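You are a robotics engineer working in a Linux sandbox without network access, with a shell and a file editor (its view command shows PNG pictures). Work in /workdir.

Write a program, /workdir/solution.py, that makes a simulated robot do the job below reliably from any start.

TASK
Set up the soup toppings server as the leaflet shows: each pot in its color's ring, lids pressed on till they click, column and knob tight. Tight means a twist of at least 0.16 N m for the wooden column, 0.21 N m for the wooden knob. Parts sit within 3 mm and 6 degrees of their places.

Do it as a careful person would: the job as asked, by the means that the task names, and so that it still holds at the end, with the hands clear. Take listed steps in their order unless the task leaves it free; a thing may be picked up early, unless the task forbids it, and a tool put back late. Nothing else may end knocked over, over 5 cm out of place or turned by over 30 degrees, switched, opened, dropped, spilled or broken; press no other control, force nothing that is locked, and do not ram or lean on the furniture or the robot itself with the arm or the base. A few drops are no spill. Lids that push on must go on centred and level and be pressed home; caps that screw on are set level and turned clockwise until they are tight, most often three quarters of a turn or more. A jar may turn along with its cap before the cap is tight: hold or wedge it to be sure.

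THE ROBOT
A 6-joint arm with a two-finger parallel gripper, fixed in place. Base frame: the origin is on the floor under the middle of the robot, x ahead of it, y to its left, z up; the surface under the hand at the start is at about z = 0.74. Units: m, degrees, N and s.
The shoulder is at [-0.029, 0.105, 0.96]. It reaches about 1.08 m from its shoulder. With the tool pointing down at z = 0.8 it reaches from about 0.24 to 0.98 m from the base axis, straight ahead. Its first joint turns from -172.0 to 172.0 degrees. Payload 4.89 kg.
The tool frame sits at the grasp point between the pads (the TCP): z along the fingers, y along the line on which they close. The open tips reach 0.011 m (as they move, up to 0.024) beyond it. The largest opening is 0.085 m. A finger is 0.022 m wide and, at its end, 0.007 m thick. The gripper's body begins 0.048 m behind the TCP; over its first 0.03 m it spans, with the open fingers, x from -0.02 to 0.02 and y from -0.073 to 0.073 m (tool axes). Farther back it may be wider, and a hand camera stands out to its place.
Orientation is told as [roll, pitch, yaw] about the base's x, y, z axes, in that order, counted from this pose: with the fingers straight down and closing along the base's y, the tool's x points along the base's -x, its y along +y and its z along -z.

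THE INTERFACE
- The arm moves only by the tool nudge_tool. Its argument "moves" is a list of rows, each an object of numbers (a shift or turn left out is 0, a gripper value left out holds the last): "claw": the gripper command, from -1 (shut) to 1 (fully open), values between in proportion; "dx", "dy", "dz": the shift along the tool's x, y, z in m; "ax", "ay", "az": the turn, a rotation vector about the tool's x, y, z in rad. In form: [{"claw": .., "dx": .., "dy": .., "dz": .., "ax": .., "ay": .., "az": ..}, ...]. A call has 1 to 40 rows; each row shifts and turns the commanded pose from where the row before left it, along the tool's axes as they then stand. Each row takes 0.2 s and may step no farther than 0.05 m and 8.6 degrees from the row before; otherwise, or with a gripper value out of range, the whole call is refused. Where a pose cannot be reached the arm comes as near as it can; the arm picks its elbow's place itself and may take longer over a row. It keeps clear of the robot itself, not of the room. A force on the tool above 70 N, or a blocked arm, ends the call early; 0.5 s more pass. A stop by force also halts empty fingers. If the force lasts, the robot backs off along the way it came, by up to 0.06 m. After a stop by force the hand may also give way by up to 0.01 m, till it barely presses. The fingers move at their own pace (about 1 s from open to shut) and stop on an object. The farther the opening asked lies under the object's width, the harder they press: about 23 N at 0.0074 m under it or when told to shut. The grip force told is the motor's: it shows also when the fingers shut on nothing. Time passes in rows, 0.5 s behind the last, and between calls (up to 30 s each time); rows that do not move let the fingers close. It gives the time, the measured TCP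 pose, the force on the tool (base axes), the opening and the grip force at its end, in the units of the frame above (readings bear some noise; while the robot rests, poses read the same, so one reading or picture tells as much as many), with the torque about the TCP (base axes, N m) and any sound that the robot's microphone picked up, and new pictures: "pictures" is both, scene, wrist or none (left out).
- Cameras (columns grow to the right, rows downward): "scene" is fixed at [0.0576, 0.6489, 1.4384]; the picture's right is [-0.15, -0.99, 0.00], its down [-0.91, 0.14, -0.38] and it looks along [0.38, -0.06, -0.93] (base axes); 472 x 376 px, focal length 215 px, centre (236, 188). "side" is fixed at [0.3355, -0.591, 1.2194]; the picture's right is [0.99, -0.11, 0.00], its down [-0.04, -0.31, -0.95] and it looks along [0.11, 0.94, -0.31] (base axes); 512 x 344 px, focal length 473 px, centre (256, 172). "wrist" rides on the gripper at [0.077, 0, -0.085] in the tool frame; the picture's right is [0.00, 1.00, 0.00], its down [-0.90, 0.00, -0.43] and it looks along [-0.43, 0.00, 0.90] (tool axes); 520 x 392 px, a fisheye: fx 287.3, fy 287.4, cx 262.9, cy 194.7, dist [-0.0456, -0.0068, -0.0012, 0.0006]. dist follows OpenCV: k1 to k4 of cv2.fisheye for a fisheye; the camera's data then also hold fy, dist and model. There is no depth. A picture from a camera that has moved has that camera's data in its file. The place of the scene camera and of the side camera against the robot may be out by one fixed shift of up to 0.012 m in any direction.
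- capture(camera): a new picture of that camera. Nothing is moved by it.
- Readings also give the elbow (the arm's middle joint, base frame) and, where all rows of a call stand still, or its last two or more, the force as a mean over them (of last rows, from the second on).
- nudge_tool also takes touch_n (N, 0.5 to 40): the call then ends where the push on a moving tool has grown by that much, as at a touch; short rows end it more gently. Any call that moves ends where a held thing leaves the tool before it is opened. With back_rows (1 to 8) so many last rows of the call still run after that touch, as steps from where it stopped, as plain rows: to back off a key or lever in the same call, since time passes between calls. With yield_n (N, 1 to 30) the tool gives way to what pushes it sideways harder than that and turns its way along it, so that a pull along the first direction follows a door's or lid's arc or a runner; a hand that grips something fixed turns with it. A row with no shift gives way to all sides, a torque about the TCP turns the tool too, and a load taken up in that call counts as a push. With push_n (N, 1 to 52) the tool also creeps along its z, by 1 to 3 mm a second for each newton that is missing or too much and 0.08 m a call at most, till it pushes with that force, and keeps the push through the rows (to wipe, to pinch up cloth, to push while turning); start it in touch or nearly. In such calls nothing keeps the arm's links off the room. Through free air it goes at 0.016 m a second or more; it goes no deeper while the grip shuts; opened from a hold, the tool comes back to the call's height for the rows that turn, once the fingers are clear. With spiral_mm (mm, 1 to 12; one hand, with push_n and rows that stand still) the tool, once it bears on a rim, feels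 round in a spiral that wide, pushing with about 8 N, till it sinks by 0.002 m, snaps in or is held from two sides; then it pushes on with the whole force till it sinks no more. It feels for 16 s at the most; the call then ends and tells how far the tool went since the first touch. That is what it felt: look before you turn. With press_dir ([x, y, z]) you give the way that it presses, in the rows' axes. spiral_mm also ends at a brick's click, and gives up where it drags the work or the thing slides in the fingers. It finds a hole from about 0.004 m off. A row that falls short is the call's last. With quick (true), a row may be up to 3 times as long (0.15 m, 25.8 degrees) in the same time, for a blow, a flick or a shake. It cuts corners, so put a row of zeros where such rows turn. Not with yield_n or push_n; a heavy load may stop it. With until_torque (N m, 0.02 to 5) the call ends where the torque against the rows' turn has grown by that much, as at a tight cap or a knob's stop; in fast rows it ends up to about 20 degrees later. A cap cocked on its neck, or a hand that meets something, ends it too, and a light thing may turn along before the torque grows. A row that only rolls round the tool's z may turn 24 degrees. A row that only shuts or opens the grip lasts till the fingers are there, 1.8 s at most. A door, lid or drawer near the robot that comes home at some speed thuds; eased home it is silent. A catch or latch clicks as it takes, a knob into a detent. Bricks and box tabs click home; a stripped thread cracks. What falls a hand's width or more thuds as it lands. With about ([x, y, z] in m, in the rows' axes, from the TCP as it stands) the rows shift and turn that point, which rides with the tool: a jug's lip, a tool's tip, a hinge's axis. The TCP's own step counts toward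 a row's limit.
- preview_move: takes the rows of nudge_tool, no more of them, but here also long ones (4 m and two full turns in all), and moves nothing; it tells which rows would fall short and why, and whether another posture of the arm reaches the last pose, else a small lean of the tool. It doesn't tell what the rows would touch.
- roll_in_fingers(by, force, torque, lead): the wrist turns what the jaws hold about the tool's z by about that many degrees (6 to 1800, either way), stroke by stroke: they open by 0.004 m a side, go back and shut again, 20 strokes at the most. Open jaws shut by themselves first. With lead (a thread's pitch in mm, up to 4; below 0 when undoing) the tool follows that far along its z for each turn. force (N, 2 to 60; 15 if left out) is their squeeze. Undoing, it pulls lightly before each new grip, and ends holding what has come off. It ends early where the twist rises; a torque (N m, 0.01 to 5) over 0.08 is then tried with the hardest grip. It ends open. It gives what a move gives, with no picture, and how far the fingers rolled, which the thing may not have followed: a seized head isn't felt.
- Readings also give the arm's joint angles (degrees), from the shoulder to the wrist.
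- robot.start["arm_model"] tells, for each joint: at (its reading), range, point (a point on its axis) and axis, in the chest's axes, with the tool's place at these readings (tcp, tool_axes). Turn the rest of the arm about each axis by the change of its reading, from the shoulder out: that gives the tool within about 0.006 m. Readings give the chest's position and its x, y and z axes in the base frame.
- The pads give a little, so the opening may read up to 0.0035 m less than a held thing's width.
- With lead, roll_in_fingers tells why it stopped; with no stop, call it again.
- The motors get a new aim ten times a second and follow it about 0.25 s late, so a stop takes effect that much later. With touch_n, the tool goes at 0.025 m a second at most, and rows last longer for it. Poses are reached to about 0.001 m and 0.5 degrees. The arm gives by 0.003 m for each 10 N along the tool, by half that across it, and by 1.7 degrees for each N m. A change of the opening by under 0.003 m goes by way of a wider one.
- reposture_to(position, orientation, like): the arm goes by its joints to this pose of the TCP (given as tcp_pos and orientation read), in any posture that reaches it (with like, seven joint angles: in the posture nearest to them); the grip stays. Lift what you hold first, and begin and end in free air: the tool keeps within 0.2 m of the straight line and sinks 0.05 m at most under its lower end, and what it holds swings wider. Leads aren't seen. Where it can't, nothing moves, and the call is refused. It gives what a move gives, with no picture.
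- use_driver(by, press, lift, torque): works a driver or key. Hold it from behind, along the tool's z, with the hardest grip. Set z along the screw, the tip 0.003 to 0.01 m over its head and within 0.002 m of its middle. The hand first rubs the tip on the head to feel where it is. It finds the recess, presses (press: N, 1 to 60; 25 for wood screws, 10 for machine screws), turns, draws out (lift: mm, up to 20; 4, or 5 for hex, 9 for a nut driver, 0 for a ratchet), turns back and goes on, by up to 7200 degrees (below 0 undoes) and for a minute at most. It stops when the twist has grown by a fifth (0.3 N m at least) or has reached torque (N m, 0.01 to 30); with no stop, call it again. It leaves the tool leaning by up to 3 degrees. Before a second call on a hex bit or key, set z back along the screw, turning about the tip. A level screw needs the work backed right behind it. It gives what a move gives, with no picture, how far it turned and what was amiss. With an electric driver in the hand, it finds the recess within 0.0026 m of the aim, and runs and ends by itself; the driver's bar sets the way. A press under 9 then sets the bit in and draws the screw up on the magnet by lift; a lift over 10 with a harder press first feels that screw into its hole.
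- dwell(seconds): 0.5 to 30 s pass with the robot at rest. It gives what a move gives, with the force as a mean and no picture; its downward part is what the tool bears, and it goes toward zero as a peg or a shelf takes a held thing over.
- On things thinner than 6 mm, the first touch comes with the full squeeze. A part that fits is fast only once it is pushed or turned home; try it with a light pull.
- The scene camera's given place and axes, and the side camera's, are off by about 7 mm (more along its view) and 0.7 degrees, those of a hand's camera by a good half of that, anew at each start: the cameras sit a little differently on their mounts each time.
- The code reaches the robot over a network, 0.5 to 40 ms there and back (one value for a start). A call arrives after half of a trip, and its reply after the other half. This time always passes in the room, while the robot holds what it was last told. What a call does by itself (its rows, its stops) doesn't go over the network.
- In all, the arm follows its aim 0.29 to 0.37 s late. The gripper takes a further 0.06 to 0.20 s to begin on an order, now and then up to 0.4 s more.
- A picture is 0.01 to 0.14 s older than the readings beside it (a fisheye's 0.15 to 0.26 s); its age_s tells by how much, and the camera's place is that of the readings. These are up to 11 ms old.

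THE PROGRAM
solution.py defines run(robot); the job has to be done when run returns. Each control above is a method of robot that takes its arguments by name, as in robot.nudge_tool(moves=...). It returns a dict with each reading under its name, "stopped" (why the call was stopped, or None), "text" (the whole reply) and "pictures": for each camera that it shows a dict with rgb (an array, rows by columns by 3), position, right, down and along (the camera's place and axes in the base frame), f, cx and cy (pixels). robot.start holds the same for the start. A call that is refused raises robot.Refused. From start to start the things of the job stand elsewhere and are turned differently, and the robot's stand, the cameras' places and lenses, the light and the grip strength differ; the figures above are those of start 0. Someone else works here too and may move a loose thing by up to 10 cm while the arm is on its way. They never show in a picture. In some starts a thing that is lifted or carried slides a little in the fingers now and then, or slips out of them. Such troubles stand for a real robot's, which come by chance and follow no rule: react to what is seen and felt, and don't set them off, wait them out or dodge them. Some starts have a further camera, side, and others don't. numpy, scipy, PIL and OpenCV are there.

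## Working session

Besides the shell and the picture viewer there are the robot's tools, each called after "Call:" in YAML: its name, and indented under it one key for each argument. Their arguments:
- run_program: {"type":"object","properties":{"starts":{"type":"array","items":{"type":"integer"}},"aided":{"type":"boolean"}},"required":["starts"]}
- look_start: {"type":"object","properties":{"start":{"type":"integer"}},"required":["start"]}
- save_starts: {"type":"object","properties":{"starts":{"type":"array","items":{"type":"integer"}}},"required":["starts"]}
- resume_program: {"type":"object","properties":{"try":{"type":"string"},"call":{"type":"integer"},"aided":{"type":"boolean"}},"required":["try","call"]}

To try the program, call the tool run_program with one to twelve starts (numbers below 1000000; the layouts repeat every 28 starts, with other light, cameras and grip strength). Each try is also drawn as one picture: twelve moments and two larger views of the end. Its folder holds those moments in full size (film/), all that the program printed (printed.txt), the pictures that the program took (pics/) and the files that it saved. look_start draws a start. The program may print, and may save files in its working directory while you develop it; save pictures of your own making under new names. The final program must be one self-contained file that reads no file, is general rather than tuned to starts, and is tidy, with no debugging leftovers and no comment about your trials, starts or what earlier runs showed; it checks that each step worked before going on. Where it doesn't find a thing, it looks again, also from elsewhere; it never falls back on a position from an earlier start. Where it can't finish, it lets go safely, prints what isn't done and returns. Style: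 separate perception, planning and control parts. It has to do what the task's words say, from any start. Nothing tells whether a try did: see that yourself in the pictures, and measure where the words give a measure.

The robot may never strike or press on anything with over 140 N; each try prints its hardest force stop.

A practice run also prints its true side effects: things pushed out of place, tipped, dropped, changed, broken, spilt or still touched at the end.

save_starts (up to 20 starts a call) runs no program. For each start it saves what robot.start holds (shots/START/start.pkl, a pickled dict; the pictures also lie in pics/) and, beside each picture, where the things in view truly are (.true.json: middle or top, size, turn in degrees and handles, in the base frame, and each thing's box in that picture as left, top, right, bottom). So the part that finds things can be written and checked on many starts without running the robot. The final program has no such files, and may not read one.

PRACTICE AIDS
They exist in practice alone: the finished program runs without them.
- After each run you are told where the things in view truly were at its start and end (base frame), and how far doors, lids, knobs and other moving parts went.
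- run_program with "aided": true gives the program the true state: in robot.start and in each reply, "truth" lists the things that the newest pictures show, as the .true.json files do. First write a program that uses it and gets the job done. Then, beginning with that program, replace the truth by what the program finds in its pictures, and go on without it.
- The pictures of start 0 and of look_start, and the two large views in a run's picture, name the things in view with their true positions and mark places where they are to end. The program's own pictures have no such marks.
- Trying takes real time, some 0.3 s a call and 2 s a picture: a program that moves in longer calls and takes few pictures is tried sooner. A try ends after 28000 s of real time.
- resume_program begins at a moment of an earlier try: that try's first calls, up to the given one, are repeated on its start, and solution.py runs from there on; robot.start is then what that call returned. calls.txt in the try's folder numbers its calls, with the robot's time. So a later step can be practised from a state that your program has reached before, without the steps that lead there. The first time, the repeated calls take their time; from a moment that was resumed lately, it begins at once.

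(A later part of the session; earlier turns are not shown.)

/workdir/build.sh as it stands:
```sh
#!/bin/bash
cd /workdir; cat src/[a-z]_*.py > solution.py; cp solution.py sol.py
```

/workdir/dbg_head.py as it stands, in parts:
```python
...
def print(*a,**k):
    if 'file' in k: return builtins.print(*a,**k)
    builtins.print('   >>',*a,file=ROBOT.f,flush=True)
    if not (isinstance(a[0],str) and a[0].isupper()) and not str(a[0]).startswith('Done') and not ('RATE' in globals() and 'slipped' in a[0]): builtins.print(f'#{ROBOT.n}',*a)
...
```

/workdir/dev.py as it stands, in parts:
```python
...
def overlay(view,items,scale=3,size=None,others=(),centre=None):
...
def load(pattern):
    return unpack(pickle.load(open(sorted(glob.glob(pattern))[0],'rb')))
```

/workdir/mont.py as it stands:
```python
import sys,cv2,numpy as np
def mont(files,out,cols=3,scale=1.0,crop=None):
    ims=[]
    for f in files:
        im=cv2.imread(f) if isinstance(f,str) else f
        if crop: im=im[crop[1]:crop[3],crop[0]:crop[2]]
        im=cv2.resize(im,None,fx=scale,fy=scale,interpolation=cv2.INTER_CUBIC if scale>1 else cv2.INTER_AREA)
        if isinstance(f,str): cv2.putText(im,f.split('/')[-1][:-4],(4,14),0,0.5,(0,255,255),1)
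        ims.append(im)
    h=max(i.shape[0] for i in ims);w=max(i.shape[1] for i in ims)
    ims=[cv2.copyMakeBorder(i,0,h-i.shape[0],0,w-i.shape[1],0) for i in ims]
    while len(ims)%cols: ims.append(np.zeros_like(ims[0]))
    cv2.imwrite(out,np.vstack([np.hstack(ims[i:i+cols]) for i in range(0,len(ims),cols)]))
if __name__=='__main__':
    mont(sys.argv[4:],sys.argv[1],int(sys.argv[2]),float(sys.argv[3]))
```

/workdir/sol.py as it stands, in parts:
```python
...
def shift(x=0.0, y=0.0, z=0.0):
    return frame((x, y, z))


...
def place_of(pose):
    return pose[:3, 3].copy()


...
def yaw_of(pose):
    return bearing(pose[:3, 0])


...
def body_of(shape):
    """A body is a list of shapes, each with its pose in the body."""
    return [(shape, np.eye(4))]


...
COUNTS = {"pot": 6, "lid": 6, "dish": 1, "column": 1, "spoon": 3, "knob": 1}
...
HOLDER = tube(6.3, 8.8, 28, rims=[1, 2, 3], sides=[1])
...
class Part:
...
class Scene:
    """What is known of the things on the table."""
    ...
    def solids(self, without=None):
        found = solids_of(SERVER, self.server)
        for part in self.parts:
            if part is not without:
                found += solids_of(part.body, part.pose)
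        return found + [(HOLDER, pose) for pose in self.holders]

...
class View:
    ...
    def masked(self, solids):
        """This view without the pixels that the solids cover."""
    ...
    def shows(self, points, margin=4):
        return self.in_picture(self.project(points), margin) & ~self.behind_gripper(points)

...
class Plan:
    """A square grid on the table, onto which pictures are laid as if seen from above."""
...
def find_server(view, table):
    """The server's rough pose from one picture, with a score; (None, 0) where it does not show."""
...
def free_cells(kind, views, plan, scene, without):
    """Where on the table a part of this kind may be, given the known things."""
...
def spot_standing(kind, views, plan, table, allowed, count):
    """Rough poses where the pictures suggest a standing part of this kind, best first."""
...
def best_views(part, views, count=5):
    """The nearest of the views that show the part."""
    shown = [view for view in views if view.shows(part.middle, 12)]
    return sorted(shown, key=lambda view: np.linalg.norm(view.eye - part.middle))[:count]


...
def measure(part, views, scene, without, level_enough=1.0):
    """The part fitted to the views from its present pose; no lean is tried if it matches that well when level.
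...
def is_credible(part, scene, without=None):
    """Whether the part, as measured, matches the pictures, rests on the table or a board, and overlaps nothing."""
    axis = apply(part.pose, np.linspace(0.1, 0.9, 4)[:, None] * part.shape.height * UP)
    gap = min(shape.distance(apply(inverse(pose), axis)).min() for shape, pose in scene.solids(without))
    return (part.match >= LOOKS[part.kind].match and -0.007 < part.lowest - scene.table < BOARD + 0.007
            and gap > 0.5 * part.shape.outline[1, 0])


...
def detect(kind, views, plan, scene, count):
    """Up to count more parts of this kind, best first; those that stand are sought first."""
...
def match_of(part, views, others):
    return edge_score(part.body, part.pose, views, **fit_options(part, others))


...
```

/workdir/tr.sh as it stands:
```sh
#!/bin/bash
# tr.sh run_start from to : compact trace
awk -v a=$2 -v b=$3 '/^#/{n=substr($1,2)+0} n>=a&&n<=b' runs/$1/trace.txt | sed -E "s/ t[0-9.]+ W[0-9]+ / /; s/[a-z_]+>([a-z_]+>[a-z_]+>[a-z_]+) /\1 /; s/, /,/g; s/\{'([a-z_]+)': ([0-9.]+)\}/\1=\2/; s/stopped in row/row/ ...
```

View /workdir/v/v1.png

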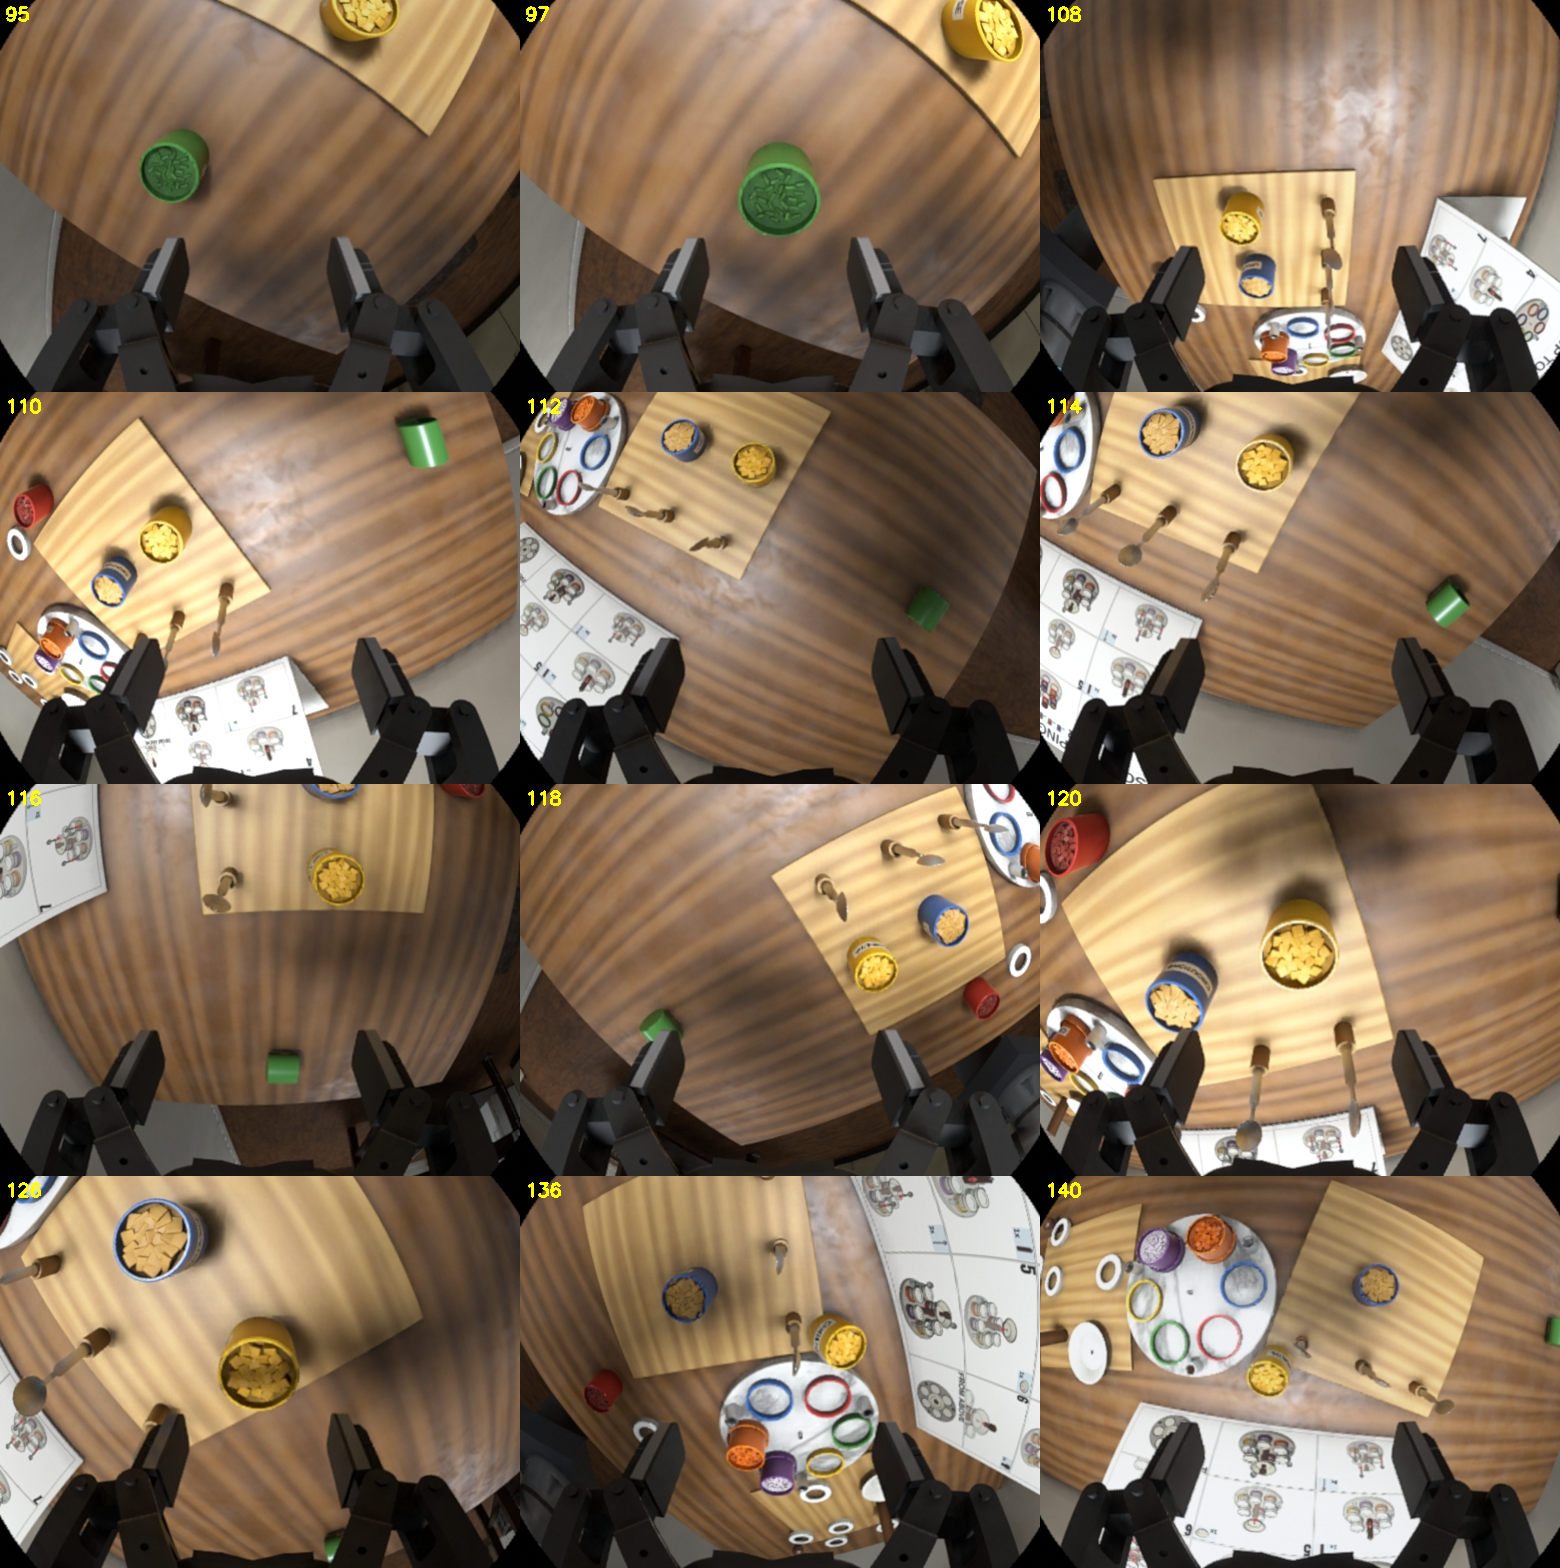

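```bash
cd /workdir; ls runs/023_start36/d0[01]*pkl | head -40; cat > t_x1.py <<'EOF'
from dev import *
for n in ('0118','0146'):
    views,sc,i,c,tr=load(f'runs/023_start36/d{n}_where_pot.pkl')
    print(n,'server',np.round(place_of(sc.server),3),yaw_of(sc.server))
    print([(p.name,np.round(place_of(p.pose),3)) for p in sc.parts if p.kind in('pot','spoon')])
    for v in views:
        p,s=find_server(v,sc.table); 
        if p is not None: print('  ',np.round(place_of(p),3),round(yaw_of(p)),round(s,2))
    s2=Scene(shift(0,0,sc.server[2,3]),sc.leaflet); 
    for k in('pot','spoon'):
        print(k,[np.round(place_of(p.pose),3) for p in detect(k,views,Plan(c,0.4),s2,6 if k=='pot' else 3)])
EOF
python3 t_x1.py | grep -v LYING; ./tr.sh 023_start36 20 104 200 | grep -v "look_from>view\|PERCH " | cut -c1-170
```

```text
runs/023_start36/d0035_detect_pot.pkl
runs/023_start36/d0040_examine.pkl
runs/023_start36/d0048_hold.pkl
runs/023_start36/d0060_seated.pkl
runs/023_start36/d0064_seated.pkl
runs/023_start36/d0069_examine.pkl
runs/023_start36/d0077_hold.pkl
runs/023_start36/d0089_seated.pkl
runs/023_start36/d0093_seated.pkl
runs/023_start36/d0097_examine.pkl
runs/023_start36/d0118_where_pot.pkl
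runs/023_start36/d0122_examine.pkl
runs/023_start36/d0126_examine.pkl
runs/023_start36/d0146_where_pot.pkl
runs/023_start36/d0152_examine.pkl
runs/023_start36/d0158_examine.pkl
runs/023_start36/d0170_examine.pkl
runs/023_start36/d0182_where_pot.pkl
runs/023_start36/d0194_where_pot.pkl
0118 server [0.463 0.424 0.762] -31.405237352036256
[('blue pot', array([0.257, 0.611, 0.748])), ('red pot', array([0.242, 0.341, 0.74 ])), ('green pot', array([0.301, 0.602, 0.74 ])), ('yellow pot', array([0.178, 0.68 , 0.747])), ('purple pot', array([0.461, 0.35 , 0.762])), ('orange pot', array([0.399, 0.389, 0.762])), ('spoon', array([0.374, 0.637, 0.748])), ('spoon', array([0.314, 0.696, 0.748])), ('spoon', array([0.212, 0.114, 0.744]))]
   [0.532 0.357 0.762] -6 0.12
   [0.534 0.343 0.762] -38 0.15
   [0.537 0.342 0.762] -37 0.54
   [0.515 0.99  0.762] -16 0.0
   [0.464 0.632 0.762] -97 0.0
   [0.366 0.647 0.762] -95 0.0
pot [array([0.334, 0.449, 0.748]), array([0.243, 0.307, 0.74 ]), array([0.258, 0.519, 0.747]), array([0.583, 0.387, 0.74 ]), array([0.07 , 0.754, 0.765]), array([0.489, 0.292, 0.744])]
spoon [array([0.332, 0.595, 0.747]), array([0.451, 0.474, 0.747]), array([0.392, 0.535, 0.747])]
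0146 server [0.463 0.424 0.762] -31.405237352036256
[('blue pot', array([0.257, 0.611, 0.748])), ('red pot', array([0.242, 0.341, 0.74 ])), ('green pot', array([0.512, 0.466, 0.74 ])), ('yellow pot', array([0.178, 0.68 , 0.747])), ('purple pot', array([0.461, 0.35 , 0.762])), ('orange pot', array([0.399, 0.389, 0.762])), ('spoon', array([0.374, 0.637, 0.748])), ('spoon', array([0.314, 0.696, 0.748])), ('spoon', array([0.212, 0.114, 0.744]))]
   [0.539 0.342 0.762] -38 0.76
   [0.526 0.356 0.762] -6 0.12
   [0.539 0.34  0.762] -37 0.56
   [0.538 0.342 0.762] -38 0.53
   [0.549 0.359 0.762] -21 0.02
   [0.539 0.34  0.762] -37 0.64
pot [array([0.358, 0.491, 0.748]), array([0.242, 0.307, 0.74 ]), array([0.517, 0.484, 0.748])]
spoon [array([0.393, 0.637, 0.748]), array([0.475, 0.488, 0.748]), array([0.434, 0.563, 0.748])]
#20 look_from>travel [0.0595,0.451,1.0602] [0.2,-0.3,90.5] F[0.1,-0.2,0.2] T[0.01,-0.03,-0.01] w0.0851 
#22 look_from>travel [0.2845,0.3885,1.0608] [-0.2,0.1,60.0] F[0.1,-0.2,-0.7] T[-0.02,0.0,-0.01] w0.0851 
#24 look_from>travel [0.472,0.4021,0.9514] [-0.2,9.8,-63.8] F[0.4,1.0,0.0] T[-0.03,-0.03,0.0] w0.0851 
#26 look_from>travel [0.5304,0.4188,0.9002] [0.4,25.1,-3.7] F[0.3,0.1,0.6] T[0.01,0.04,0.0] w0.0851 
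#28 look_from>travel [0.4395,0.3981,0.9319] [-0.3,-10.1,46.6] F[-0.2,0.8,-0.7] T[0.01,0.01,0.02] w0.0851 
#30 look_from>travel [0.4321,0.482,0.9322] [-19.8,10.1,46.5] F[-0.5,0.0,0.2] T[-0.02,-0.04,-0.01] w0.0851 
#32 look_from>travel [0.4556,0.4953,0.9488] [0.0,25.2,96.5] F[0.0,0.9,0.3] T[0.01,-0.01,0.02] w0.0851 
#34 look_from>travel [0.456,0.4725,0.9173] [14.9,10.2,156.4] F[0.4,0.1,-0.1] T[0.0,-0.02,0.0] w0.0851 
 >> DETECT pot 6 ['[0.257 0.611 0.748] t0 m0.66','[0.242 0.341 0.74 ] t0 m0.61','[0.063 0.742 0.74 ] t0 m0.60','[0.178 0.68 0.747] t0 m0.54','[0.377 0.791 0.74 ] t0 m0.51
 >> DETECT lid 6 ['[0.319 0.235 0.741] t0 m0.80','[0.742 0.027 0.74 ] t0 m0.79','[0.841 0.122 0.74 ] t0 m0.77','[0.58 0.258 0.748] t0 m0.77','[0.623 0.06 0.748] t0 m0.74'
 >> DETECT dish 1 ['[0.698 0.32 0.747] t0 m0.88']
 >> DETECT column 1 ['[0.735 0.24 0.748] t0 m0.62']
 >> LYING [(array([0.037,0.273],dtype=float32),np.float64(0.52)),(array([0.097,0.21 ],dtype=float32),np.float64(0.44)),(array([0.155,0.153],dtype=float32),np.float64(0.41
 >> DETECT spoon 3 ['[0.374 0.637 0.748] t0 m0.46','[0.314 0.696 0.748] t0 m0.44','[0.212 0.114 0.744] t89 m0.39']
 >> DETECT knob 1 ['[ 0.668 -0.006 0.74 ] t0 m0.50']
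 >> Done: finding the parts.
 >> GRIP purple pot seat cost 0.0 pitch 0 open 0.064 turn 0
#36 look_from>travel [0.3642,0.7205,0.9183] [0.0,0.0,170.0] F[0.1,-0.1,0.3] T[0.01,0.04,-0.03] w0.0646 
#37 look_from>travel [0.3644,0.7223,0.8982] [-0.1,0.0,170.0] F[-0.2,-0.8,0.1] T[0.0,0.03,0.02] w0.0646 
#39 look_from>travel [0.377,0.7912,0.8571] [-0.1,0.0,170.0] F[-0.5,0.1,0.1] T[0.01,0.01,-0.03] w0.0646 
 >> EXAMINE purple pot [0.3766 0.7908 0.74 ] [-0.1 -0.1 0. ] t0 m0.60
 >> GRIP purple pot seat cost 0.3 pitch 0 open 0.064 turn 0
#41 grasp>travel [0.3758,0.7914,0.8575] [0.0,0.0,152.9] F[-0.4,1.0,1.3] T[-0.01,-0.01,-0.01] w0.0646 
#42 take>grasp touch_n=3 [0.3771,0.7905,0.7924] [0.0,0.0,152.9] F[-0.4,-0.2,-1.1] T[-0.02,0.02,0.02] w0.0646 
#43 grasp>settle touch_n=4 [0.3769,0.7904,0.7881] [0.0,0.0,152.4] F[0.2,0.9,0.8] T[0.0,0.02,-0.02] w0.0646 
#44 take>grasp>set_opening [0.3769,0.7903,0.7882] [0.1,0.0,152.4] F[0.29,-0.06,0.24] T[0.0,0.03,0.05] w0.0496 
#45 pick_up>take [0.377,0.7904,0.8232] [0.1,0.0,152.4] F[-0.3,-0.5,0.6] T[0.0,-0.01,-0.02] w0.0496 
#46 look_from>travel [0.4607,0.3504,0.886] [-0.1,0.0,38.7] F[-0.3,-0.4,-0.2] T[0.06,-0.02,0.01] w0.0488 
#47 look_from>travel [0.4613,0.3512,0.8456] [0.0,0.0,38.8] F[-0.1,-0.3,-1.1] T[-0.04,-0.01,-0.01] w0.0488 
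 >> HOLDS 0.52 0.52 [ 0.2 -0.1 0.1] [ 0.1 -0.1 0.3] 0.3
 >> HOLD purple pot [0.1 0. 0. ] 0.0
 >> SERVER [-0.1 -0. 0. ] -0.06 0.61
#49 aim_at>settle touch_n=5 [0.4618,0.3499,0.8229] [0.0,0.0,38.3] F[-0.5,0.4,-0.5] T[0.01,0.0,0.04] w0.0488 
#50 aim_at>settle>slide touch_n=5 [0.4618,0.3511,0.8226] [0.0,0.0,38.3] F[-0.5,-0.1,-0.4] T[0.01,-0.02,0.0] w0.0488 
#51 aim_at>settle>slide touch_n=5 [0.4609,0.3512,0.8238] [0.0,0.0,38.3] F[0.9,0.2,-0.3] T[0.02,0.01,0.0] w0.0488 
#52 aim_at>settle>slide touch_n=5 [0.4609,0.3501,0.8224] [0.0,0.0,38.3] F[0.2,0.0,0.0] T[0.01,-0.03,0.01] w0.0488 
#53 aim_at>settle>slide touch_n=5 [0.4615,0.3501,0.8232] [0.0,0.0,38.3] F[-0.2,-0.6,-1.1] T[0.02,0.01,0.04] w0.0488 
#54 aim_at>settle>slide touch_n=5 [0.4618,0.351,0.8227] [0.0,0.0,38.3] F[-0.3,-0.4,0.2] T[0.03,0.04,0.01] w0.0488 
#55 aim_at>settle>slide touch_n=5 [0.461,0.3511,0.8239] [0.0,0.0,38.3] F[0.6,-0.3,-1.1] T[0.0,0.04,0.02] w0.0488 
#56 bring_in>insert>force seconds=0.8 [0.461,0.351,0.8238] [0.0,0.0,38.3] F[0.05,0.18,-0.62] T[0.0,0.0,0.0] w0.0488 
#57 insert>sink>slide touch_n=3.0 [0.4614,0.3503,0.8102] [0.0,0.0,38.3] F[-0.2,-0.2,0.3] T[0.02,-0.02,-0.03] w0.0488 row 9: touch 
#58 set_in>let_go>set_opening [0.4614,0.3503,0.8102] [0.0,0.0,38.3] F[0.2,-0.13,0.14] T[0.0,-0.03,-0.01] w0.0571 
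#59 let_go>withdraw [0.4611,0.3513,0.8804] [0.0,0.0,38.3] F[-0.1,0.1,-1.0] T[0.02,-0.02,0.02] w0.0571 
#60 install>check_seated>view [0.4613,0.3513,0.8805] [0.0,0.0,38.3] F[-0.16,-0.04,-0.07] T[0.02,-0.02,-0.03] w0.0571 PIC 
 >> SEATED purple pot [ 0.8 0.2 -1.8] 0.5
#61 look_from>travel [0.4506,0.3491,0.8918] [-0.1,-14.8,3.6] F[-0.2,0.1,-0.7] T[0.03,0.05,0.01] w0.0851 
#63 look_from>travel [0.466,0.3411,0.8922] [-0.2,-15.2,113.5] F[0.3,-0.1,0.2] T[-0.01,0.01,-0.01] w0.0851 
 >> LABEL purple pot 1.1 28.5 3 [-0.2 -0.6 -0. ]
 >> GRIP orange pot seat cost 0.0 pitch 0 open 0.064 turn -0
#65 look_from>travel [0.4661,0.3412,0.9021] [-0.2,-15.2,113.5] F[-0.1,-0.2,-0.4] T[-0.02,0.0,-0.01] w0.0645 
#66 look_from>travel [0.2179,0.7664,0.9022] [0.1,-0.1,160.2] F[-0.7,0.9,-0.2] T[-0.01,-0.01,0.04] w0.0645 
#68 look_from>travel [0.2423,0.8334,0.8616] [0.1,-0.1,160.1] F[-0.7,-0.6,-0.6] T[0.0,-0.02,-0.01] w0.0645 
 >> EXAMINE orange pot [0.2429 0.8338 0.7444] [ 0.7 -3.5 0.3] t11 m0.72
 >> GRIP orange pot seat cost 0.9 pitch 8 open 0.064 turn 0
#70 grasp>travel [0.2416,0.8449,0.8614] [0.6,3.3,106.4] F[-0.2,0.6,0.0] T[0.0,0.03,0.02] w0.0645 
#71 take>grasp touch_n=3 [0.2414,0.8401,0.7985] [1.0,2.7,107.0] F[0.4,0.1,0.4] T[0.0,-0.03,0.03] w0.0645 
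#72 grasp>settle touch_n=4 [0.2413,0.8409,0.7924] [1.0,2.7,106.5] F[-0.3,-0.5,0.3] T[-0.03,0.0,0.01] w0.0645 
#73 take>grasp>set_opening [0.2413,0.8406,0.7928] [1.1,3.0,106.5] F[0.06,0.13,0.21] T[-0.02,0.0,-0.03] w0.0496 
#74 pick_up>take [0.2414,0.8405,0.8273] [1.1,3.0,106.5] F[0.3,-1.3,-0.4] T[0.03,0.05,0.01] w0.0496 
#75 look_from>travel [0.3971,0.3888,0.8858] [0.1,-7.7,178.3] F[0.7,-0.4,-0.5] T[-0.03,0.0,-0.02] w0.049 
#76 look_from>travel [0.3986,0.3889,0.8461] [0.0,-8.2,178.7] F[-0.3,0.2,0.0] T[0.02,-0.02,0.02] w0.049 
 >> HOLDS 0.39 0.58 [0.4 0. 0.4] [-2.9 0. 2.6] 4.5
 >> HOLD orange pot [-2.9 0. 2.6] 4.5
 >> SERVER [ 0.2 0.2 -0. ] 0.03 0.66
#78 aim_at>settle touch_n=5 [0.3969,0.3894,0.8267] [-0.1,-3.6,178.8] F[0.5,-0.5,-0.8] T[-0.01,-0.03,0.0] w0.049 
#79 aim_at>settle>slide touch_n=5 [0.3969,0.3894,0.8268] [-0.1,-3.6,178.8] F[0.2,-0.4,-1.6] T[-0.01,0.0,0.03] w0.049 
#80 aim_at>settle>slide touch_n=5 [0.3969,0.3894,0.8268] [-0.1,-3.6,178.8] F[0.0,0.4,-1.0] T[0.0,-0.02,-0.02] w0.049 
#81 aim_at>settle>slide touch_n=5 [0.3969,0.3894,0.8268] [-0.1,-3.6,178.8] F[-0.5,0.1,-0.2] T[-0.04,-0.02,-0.01] w0.049 
#82 aim_at>settle>slide touch_n=5 [0.397,0.3894,0.8256] [-0.1,-3.6,178.8] F[0.3,-0.6,-0.1] T[-0.02,0.03,0.01] w0.049 
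#83 aim_at>settle>slide touch_n=5 [0.3977,0.3884,0.8267] [-0.1,-3.6,178.8] F[-0.9,-0.1,-0.5] T[-0.03,-0.04,-0.02] w0.049 
#84 aim_at>settle>slide touch_n=5 [0.3969,0.3895,0.8265] [-0.1,-3.6,178.8] F[0.1,0.6,-0.4] T[0.01,0.01,0.01] w0.049 
#85 bring_in>insert>force seconds=0.8 [0.3969,0.3895,0.8265] [-0.1,-3.6,178.8] F[0.25,-0.02,-0.64] T[0.02,0.03,-0.01] w0.049 
#86 insert>sink>slide touch_n=3.0 [0.397,0.3897,0.8134] [-0.1,-3.6,178.8] F[0.0,0.1,0.0] T[0.0,0.0,0.03] w0.049 row 9: touch 
#87 set_in>let_go>set_opening [0.397,0.3897,0.8134] [-0.1,-3.6,178.8] F[0.22,0.03,0.12] T[-0.02,-0.01,-0.02] w0.0577 
#88 let_go>withdraw [0.4011,0.3894,0.8838] [-0.1,-3.6,178.8] F[0.0,-0.3,-0.1] T[0.02,0.01,-0.02] w0.0577 
#89 install>check_seated>view [0.4011,0.3894,0.8836] [-0.1,-3.6,178.8] F[-0.17,-0.04,0.07] T[0.01,0.0,0.01] w0.0577 PIC 
 >> SEATED orange pot [ 0.3 0.2 -0.1] 0.68
#90 look_from>travel [0.3884,0.3882,0.8922] [0.2,-15.1,3.5] F[-0.2,0.3,-0.8] T[-0.02,-0.03,0.05] w0.085 
#92 look_from>travel [0.4032,0.3782,0.8923] [-0.2,-14.9,113.5] F[1.1,0.3,-0.2] T[-0.01,-0.01,-0.01] w0.085 
 >> LABEL orange pot 1.6 22.2 3 [ 0.1 0.2 -0. ]
 >> GRIP green pot seat cost 0.1 pitch 0 open 0.064 turn 0
#94 look_from>travel [0.0492,0.6728,0.8995] [-0.2,0.0,170.2] F[0.0,-0.1,0.4] T[0.0,-0.02,-0.05] w0.0645 
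#96 look_from>travel [0.0639,0.7427,0.8566] [0.4,0.0,170.2] F[1.0,0.8,0.6] T[-0.03,-0.05,-0.02] w0.0645 
 >> EXAMINE green pot [0.0625 0.7422 0.74 ] [ 0.6 -0.2 0. ] t0 m0.62
 >> GRIP green pot seat cost 0.7 pitch 0 open 0.064 turn -0
#98 grasp>travel [0.0625,0.7415,0.8584] [0.2,0.0,76.8] F[-0.3,-0.1,-0.1] T[-0.02,-0.02,0.01] w0.0645 
#99 take>grasp touch_n=3 [0.0623,0.7414,0.7923] [0.2,0.0,76.8] F[0.3,0.6,0.7] T[0.01,-0.01,0.01] w0.0645 
#100 grasp>settle touch_n=4 [0.0634,0.7411,0.788] [-0.3,-0.1,76.8] F[0.2,0.3,-0.4] T[0.02,-0.01,0.0] w0.0645 
#101 grasp>settle>slide touch_n=4 [0.063,0.7422,0.7883] [-0.3,-0.1,76.8] F[-0.5,0.0,0.3] T[0.0,0.0,-0.03] w0.0645 
#102 take>grasp>set_opening [0.063,0.7422,0.7884] [-0.3,-0.1,76.8] F[0.1,0.06,-0.16] T[0.02,0.02,-0.03] w0.0502 
#103 pick_up>take [0.0631,0.7419,0.8235] [-0.3,-0.1,76.8] F[0.0,0.6,-1.0] T[0.01,-0.01,0.01] w0.0502 
#104 look_from>travel [0.3009,0.6013,0.87] [-0.5,-0.4,120.2] F[2.0,0.4,-0.4] T[0.02,0.18,-0.02] w0.0241 row 12: the held thing left the tool 
 >> The green pot slipped out of the fingers; looking for it.
```

View /workdir/runs/023_start36/film/04_278s.png

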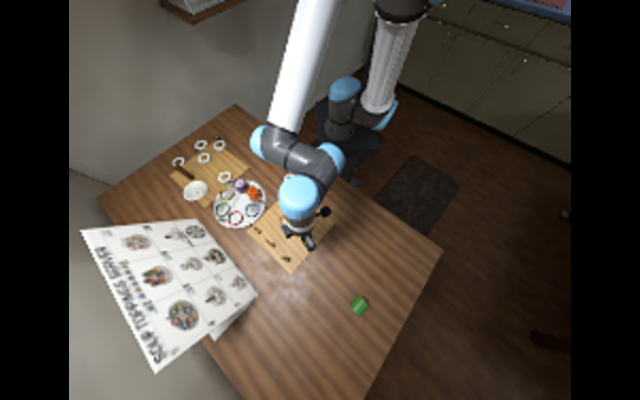

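```bash
cd /workdir; cat > solution.py <<'EOF'
def run(robot):
    r=robot.nudge_tool(moves=[{}],pictures="both")
    print(r['tcp_pos'],r['gripper_width'])
EOF
grep -h "DETECT" runs/02[03]_start*/trace.txt runs/017*/trace.txt | grep " t[4-9][0-9] \| t1[0-9][0-9] " | cut -c1-200
```

```text
   >> DETECT knob 1 ['[0.857 0.433 0.75 ] t81 m0.42']
   >> DETECT spoon 3 ['[0.374 0.637 0.748] t0 m0.46', '[0.314 0.696 0.748] t0 m0.44', '[0.212 0.114 0.744] t89 m0.39']
   >> DETECT knob 1 ['[0.857 0.432 0.749] t80 m0.47']
   >> DETECT column 1 ['[0.287 0.838 0.752] t73 m0.34']
```

Call:
resume_program:
  try: "runs/023_start36"
  call: 103

```text
start 36: the program ran to its end; ended at 229 s after 1 calls; force stops 0; side effects: chives pot is still touched; picture: runs/024_start36/film.png
truly, at the start (base frame, m): marble server middle [0.464, 0.424, 0.765], turned -31.0 degrees; cheese pot middle [0.179, 0.68, 0.772], turned 114.0 degrees; chives pot middle [0.063, 0.742, 0.764], turned -71.0 degrees; bacon pot middle [0.243, 0.342, 0.764], turned -14.0 degrees; croutons pot middle [0.257, 0.611, 0.772], turned -97.0 degrees; carrot pot middle [0.243, 0.835, 0.768], turned -105.0 degrees; onion pot middle [0.377, 0.791, 0.764], turned 84.0 degrees; topping spoon middle [0.255, 0.757, 0.806], turned -45.0 degrees; topping spoon middle [0.315, 0.696, 0.806], turned -45.0 degrees; topping spoon middle [0.375, 0.636, 0.806], turned -45.0 degrees; cracker dish middle [0.698, 0.32, 0.759], turned 132.0 degrees; pot lid middle [0.623, 0.06, 0.754], turned -49.0 degrees; pot lid middle [0.319, 0.235, 0.746], turned -171.0 degrees; pot lid middle [0.742, 0.027, 0.746], turned -19.0 degrees; pot lid middle [0.58, 0.259, 0.754], turned -45.0 degrees; pot lid middle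 [0.69, 0.136, 0.754], turned -175.0 degrees
truly, at the end (base frame, m): marble server middle [0.464, 0.424, 0.765], turned -31.0 degrees; cheese pot middle [0.161, 0.573, 0.772], turned 117.0 degrees; chives pot middle [0.063, 0.742, 0.799], turned -71.0 degrees; bacon pot middle [0.247, 0.311, 0.764], turned -23.0 degrees; croutons pot middle [0.244, 0.51, 0.772], turned -92.0 degrees; carrot pot middle [0.399, 0.389, 0.794], turned -31.0 degrees; onion pot middle [0.461, 0.351, 0.786], turned -30.0 degrees; topping spoon middle [0.227, 0.654, 0.806], turned -38.0 degrees; topping spoon middle [0.291, 0.6, 0.806], turned -39.0 degrees; topping spoon middle [0.358, 0.547, 0.806], turned -41.0 degrees; cracker dish middle [0.698, 0.32, 0.759], turned 132.0 degrees; pot lid middle [0.623, 0.06, 0.754], turned -49.0 degrees; pot lid middle [0.319, 0.235, 0.746], turned -171.0 degrees; pot lid middle [0.742, 0.027, 0.746], turned -19.0 degrees; pot lid middle [0.58, 0.259, 0.754], turned -45.0 degrees; pot lid middle [0.69, 0.136, 0.754], turned -175.0 degrees
[0.0627, 0.7421, 0.8308] 0.0496
```

```bash
cd /workdir; cat > t_x1.py <<'EOF'
from dev import *
ims=[]
for n in ('0069_examine','0097_examine'):
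    p,views,sc=load(f'runs/023_start36/d{n}.pkl')
    for v in views:
        ims.append(overlay(v,[(q.body,q.pose) for q in sc.parts if q.kind in('pot','spoon')],1))
p,h,v=load('runs/023_start36/d0077_hold.pkl'); ims.append(overlay(v,[(q.body,q.pose) for q in sc.parts if q.kind in('pot','spoon') and not q.placed],1))
views,sc,_=load('runs/023_start36/d0035_detect_pot.pkl')
true=shift(0.255,0.757,0.748)
for v in views:
    if v.shows(place_of(true),12): ims.append(overlay(v,[(body_of(HOLDER),true)],3,390))
mont(ims,'v/v1.png',4)
EOF
python3 t_x1.py; grep -h "not where it was\|slipped" runs/0{15,16,17,20,23}_start*/trace.txt | sort | uniq -c | sort -rn | head -30
```

```text
      6    >> The lid is not where it was; looking for it.
      5    >> The yellow pot is not where it was; looking for it.
      4    >> The lid slipped out of the fingers; looking for it.
      4    >> The green pot slipped out of the fingers; looking for it.
      4    >> The dish is not where it was; looking for it.
      2    >> The yellow pot slipped out of the fingers; looking for it.
      2    >> The green pot is not where it was; looking for it.
      2    >> The column slipped out of the fingers; looking for it.
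      2    >> The blue pot is not where it was; looking for it.
      1    >> The spoon slipped out of the fingers; looking for it.
      1    >> The spoon is not where it was; looking for it.
      1    >> The red pot is not where it was; looking for it.
      1    >> The purple pot slipped out of the fingers; looking for it.
      1    >> The hand could not be taken clear: the part slipped out of the fingers.
      1    >> The dish slipped out of the fingers; looking for it.
```

View /workdir/v/v1.png

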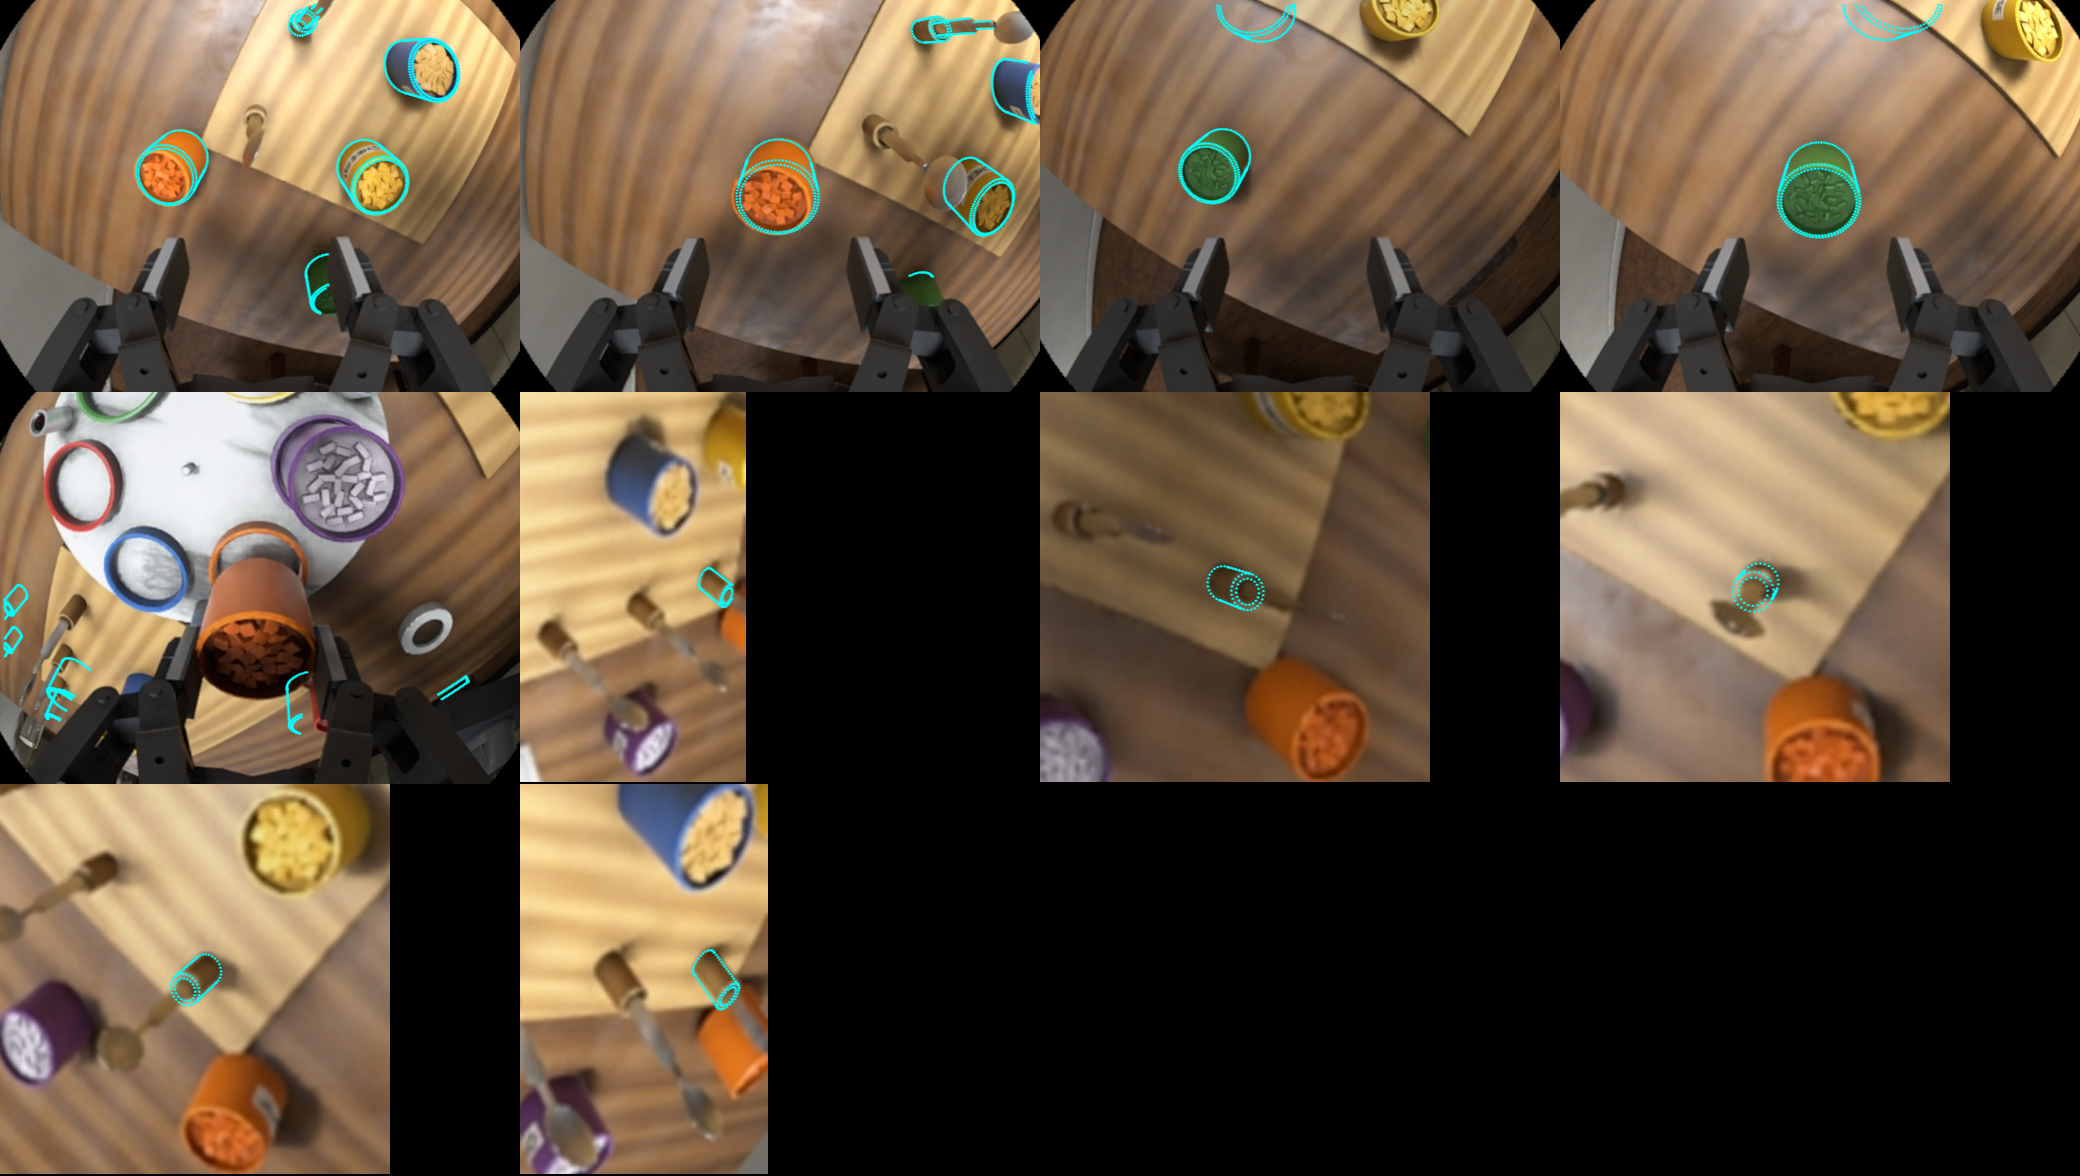

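```bash
cd /workdir; ./build.sh; cat > t_x1.py <<'EOF'
from dev import *
views,sc,_=load('runs/023_start36/d0035_detect_pot.pkl')
plan=Plan(place_of(sc.server),0.72)
for k in ('pot','lid','dish','column'): sc.parts+=detect(k,views,plan,sc,COUNTS[k])
kind='spoon';others=sc.solids()
allowed=free_cells(kind,views,plan,sc,None)
for pose in spot_standing(kind,[v.masked(others) for v in views],plan,sc.table,allowed,13):
    part=Part(kind,pose,in_holder=True); shown=best_views(part,views)
    if len(shown)>1:
        p=measure(part,shown,sc,None,0.38); print(np.round(place_of(pose),3),np.round(place_of(p.pose),3),round(p.match,2),is_credible(p,sc),len(shown))
part=Part(kind,shift(0.255,0.757,0.748),in_holder=True); shown=best_views(part,views); p=measure(part,shown,sc,None,0.38); print(np.round(place_of(p.pose),3),p.match,[round(match_of(p,[v],others),2) for v in shown])
EOF
python3 t_x1.py; grep -H "DETECT" runs/02[03]_start*/trace.txt runs/017*/trace.txt | grep " t[4-9][0-9] \| t1[0-9][0-9] " | cut -c1-200; grep -H "DETECT spoon" runs/0{17,20,21,23}_start*/trace.txt | sed 's/\[0[^]]*\] t0//g' | cut -c6-120
```

```text
[0.372 0.63  0.744] [0.374 0.637 0.748] 0.46 True 5
[0.31  0.695 0.744] [0.314 0.696 0.748] 0.44 True 5
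[ 0.67  -0.02   0.744] [ 0.658 -0.007  0.756] 0.1 False 3
[0.74  0.218 0.744] [0.738 0.237 0.746] 0.48 False 5
[0.147 0.68  0.744] [0.154 0.701 0.717] 0.15 False 5
[0.212 0.84  0.744] [0.221 0.828 0.742] 0.23 False 4
[0.215 0.323 0.744] [0.237 0.32  0.737] 0.14 False 5
[0.03  0.738 0.744] [0.046 0.74  0.751] 0.16 False 4
[ 0.635 -0.286  0.744] [ 0.623 -0.288  0.738] 0.09 False 2
[0.254 0.756 0.748] 0.4140883961493307 [np.float64(0.34), np.float64(0.44), np.float64(0.47)]
runs/020_start30/trace.txt:   >> DETECT knob 1 ['[0.857 0.433 0.75 ] t81 m0.42']
runs/023_start36/trace.txt:   >> DETECT spoon 3 ['[0.374 0.637 0.748] t0 m0.46', '[0.314 0.696 0.748] t0 m0.44', '[0.212 0.114 0.744] t89 m0.39']
runs/017_start2/trace.txt:   >> DETECT knob 1 ['[0.857 0.432 0.749] t80 m0.47']
runs/017_start23/trace.txt:   >> DETECT column 1 ['[0.287 0.838 0.752] t73 m0.34']
017_start13/trace.txt:   >> DETECT spoon 3 [' m0.40', ' m0.40', ' m0.38']
017_start14/trace.txt:   >> DETECT spoon 3 [' m0.54', ' m0.53', ' m0.48']
017_start17/trace.txt:   >> DETECT spoon 3 [' m0.47', ' m0.39', ' m0.38']
017_start18/trace.txt:   >> DETECT spoon 3 [' m0.54', ' m0.53', ' m0.48']
017_start2/trace.txt:   >> DETECT spoon 3 [' m0.56', ' m0.53', ' m0.50']
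017_start20/trace.txt:   >> DETECT spoon 3 [' m0.48', ' m0.45', ' m0.44']
017_start21/trace.txt:   >> DETECT spoon 3 [' m0.57', ' m0.56', ' m0.44']
017_start22/trace.txt:   >> DETECT spoon 3 [' m0.53', ' m0.41', ' m0.39']
017_start23/trace.txt:   >> DETECT spoon 3 [' m0.43', ' m0.35', ' m0.35']
017_start24/trace.txt:   >> DETECT spoon 3 [' m0.51', ' m0.48', ' m0.48']
017_start25/trace.txt:   >> DETECT spoon 3 [' m0.44', ' m0.39', ' m0.34']
017_start26/trace.txt:   >> DETECT spoon 3 [' m0.45', ' m0.42', ' m0.37']
020_start27/trace.txt:   >> DETECT spoon 3 [' m0.56', ' m0.52', ' m0.50']
020_start28/trace.txt:   >> DETECT spoon 3 [' m0.54', ' m0.50', ' m0.47']
020_start29/trace.txt:   >> DETECT spoon 3 [' m0.52', ' m0.49', ' m0.46']
020_start30/trace.txt:   >> DETECT spoon 3 [' m0.46', ' m0.46', ' m0.44']
020_start31/trace.txt:   >> DETECT spoon 3 [' m0.45', ' m0.41', ' m0.40']
020_start32/trace.txt:   >> DETECT spoon 3 [' m0.54', ' m0.49', ' m0.44']
020_start33/trace.txt:   >> DETECT spoon 3 [' m0.55', ' m0.50', ' m0.49']
020_start34/trace.txt:   >> DETECT spoon 3 [' m0.46', ' m0.41', ' m0.33']
021_start11/trace.txt:   >> DETECT spoon 3 [' m0.52', ' m0.49', ' m0.44']
021_start13/trace.txt:   >> DETECT spoon 3 [' m0.45', ' m0.42', ' m0.42']
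021_start15/trace.txt:   >> DETECT spoon 3 [' m0.47', ' m0.45', ' m0.41']
021_start16/trace.txt:   >> DETECT spoon 3 [' m0.53', ' m0.45', ' m0.44']
021_start19/trace.txt:   >> DETECT spoon 3 [' m0.52', ' m0.51', ' m0.49']
021_start7/trace.txt:   >> DETECT spoon 3 [' m0.53', ' m0.50', ' m0.49']
021_start8/trace.txt:   >> DETECT spoon 3 [' m0.45', '[0.203 0.122 0.744] t83 m0.39', ' m0.37']
021_start9/trace.txt:   >> DETECT spoon 3 [' m0.45', '[0.159 0.312 0.745] t87 m0.37', ' m0.35']
023_start35/trace.txt:   >> DETECT spoon 3 [' m0.50', ' m0.47', ' m0.45']
023_start36/trace.txt:   >> DETECT spoon 3 [' m0.46', ' m0.44', '[0.212 0.114 0.744] t89 m0.39']
023_start37/trace.txt:   >> DETECT spoon 3 [' m0.61', ' m0.50', ' m0.46']
023_start38/trace.txt:   >> DETECT spoon 3 [' m0.52', ' m0.50', ' m0.46']
023_start39/trace.txt:   >> DETECT spoon 3 [' m0.54', ' m0.51', ' m0.46']
023_start40/trace.txt:   >> DETECT spoon 3 [' m0.50', ' m0.46', ' m0.43']
023_start41/trace.txt:   >> DETECT spoon 3 [' m0.51', ' m0.48', ' m0.45']
023_start42/trace.txt:   >> DETECT spoon 3 [' m0.53', ' m0.52', ' m0.47']
```

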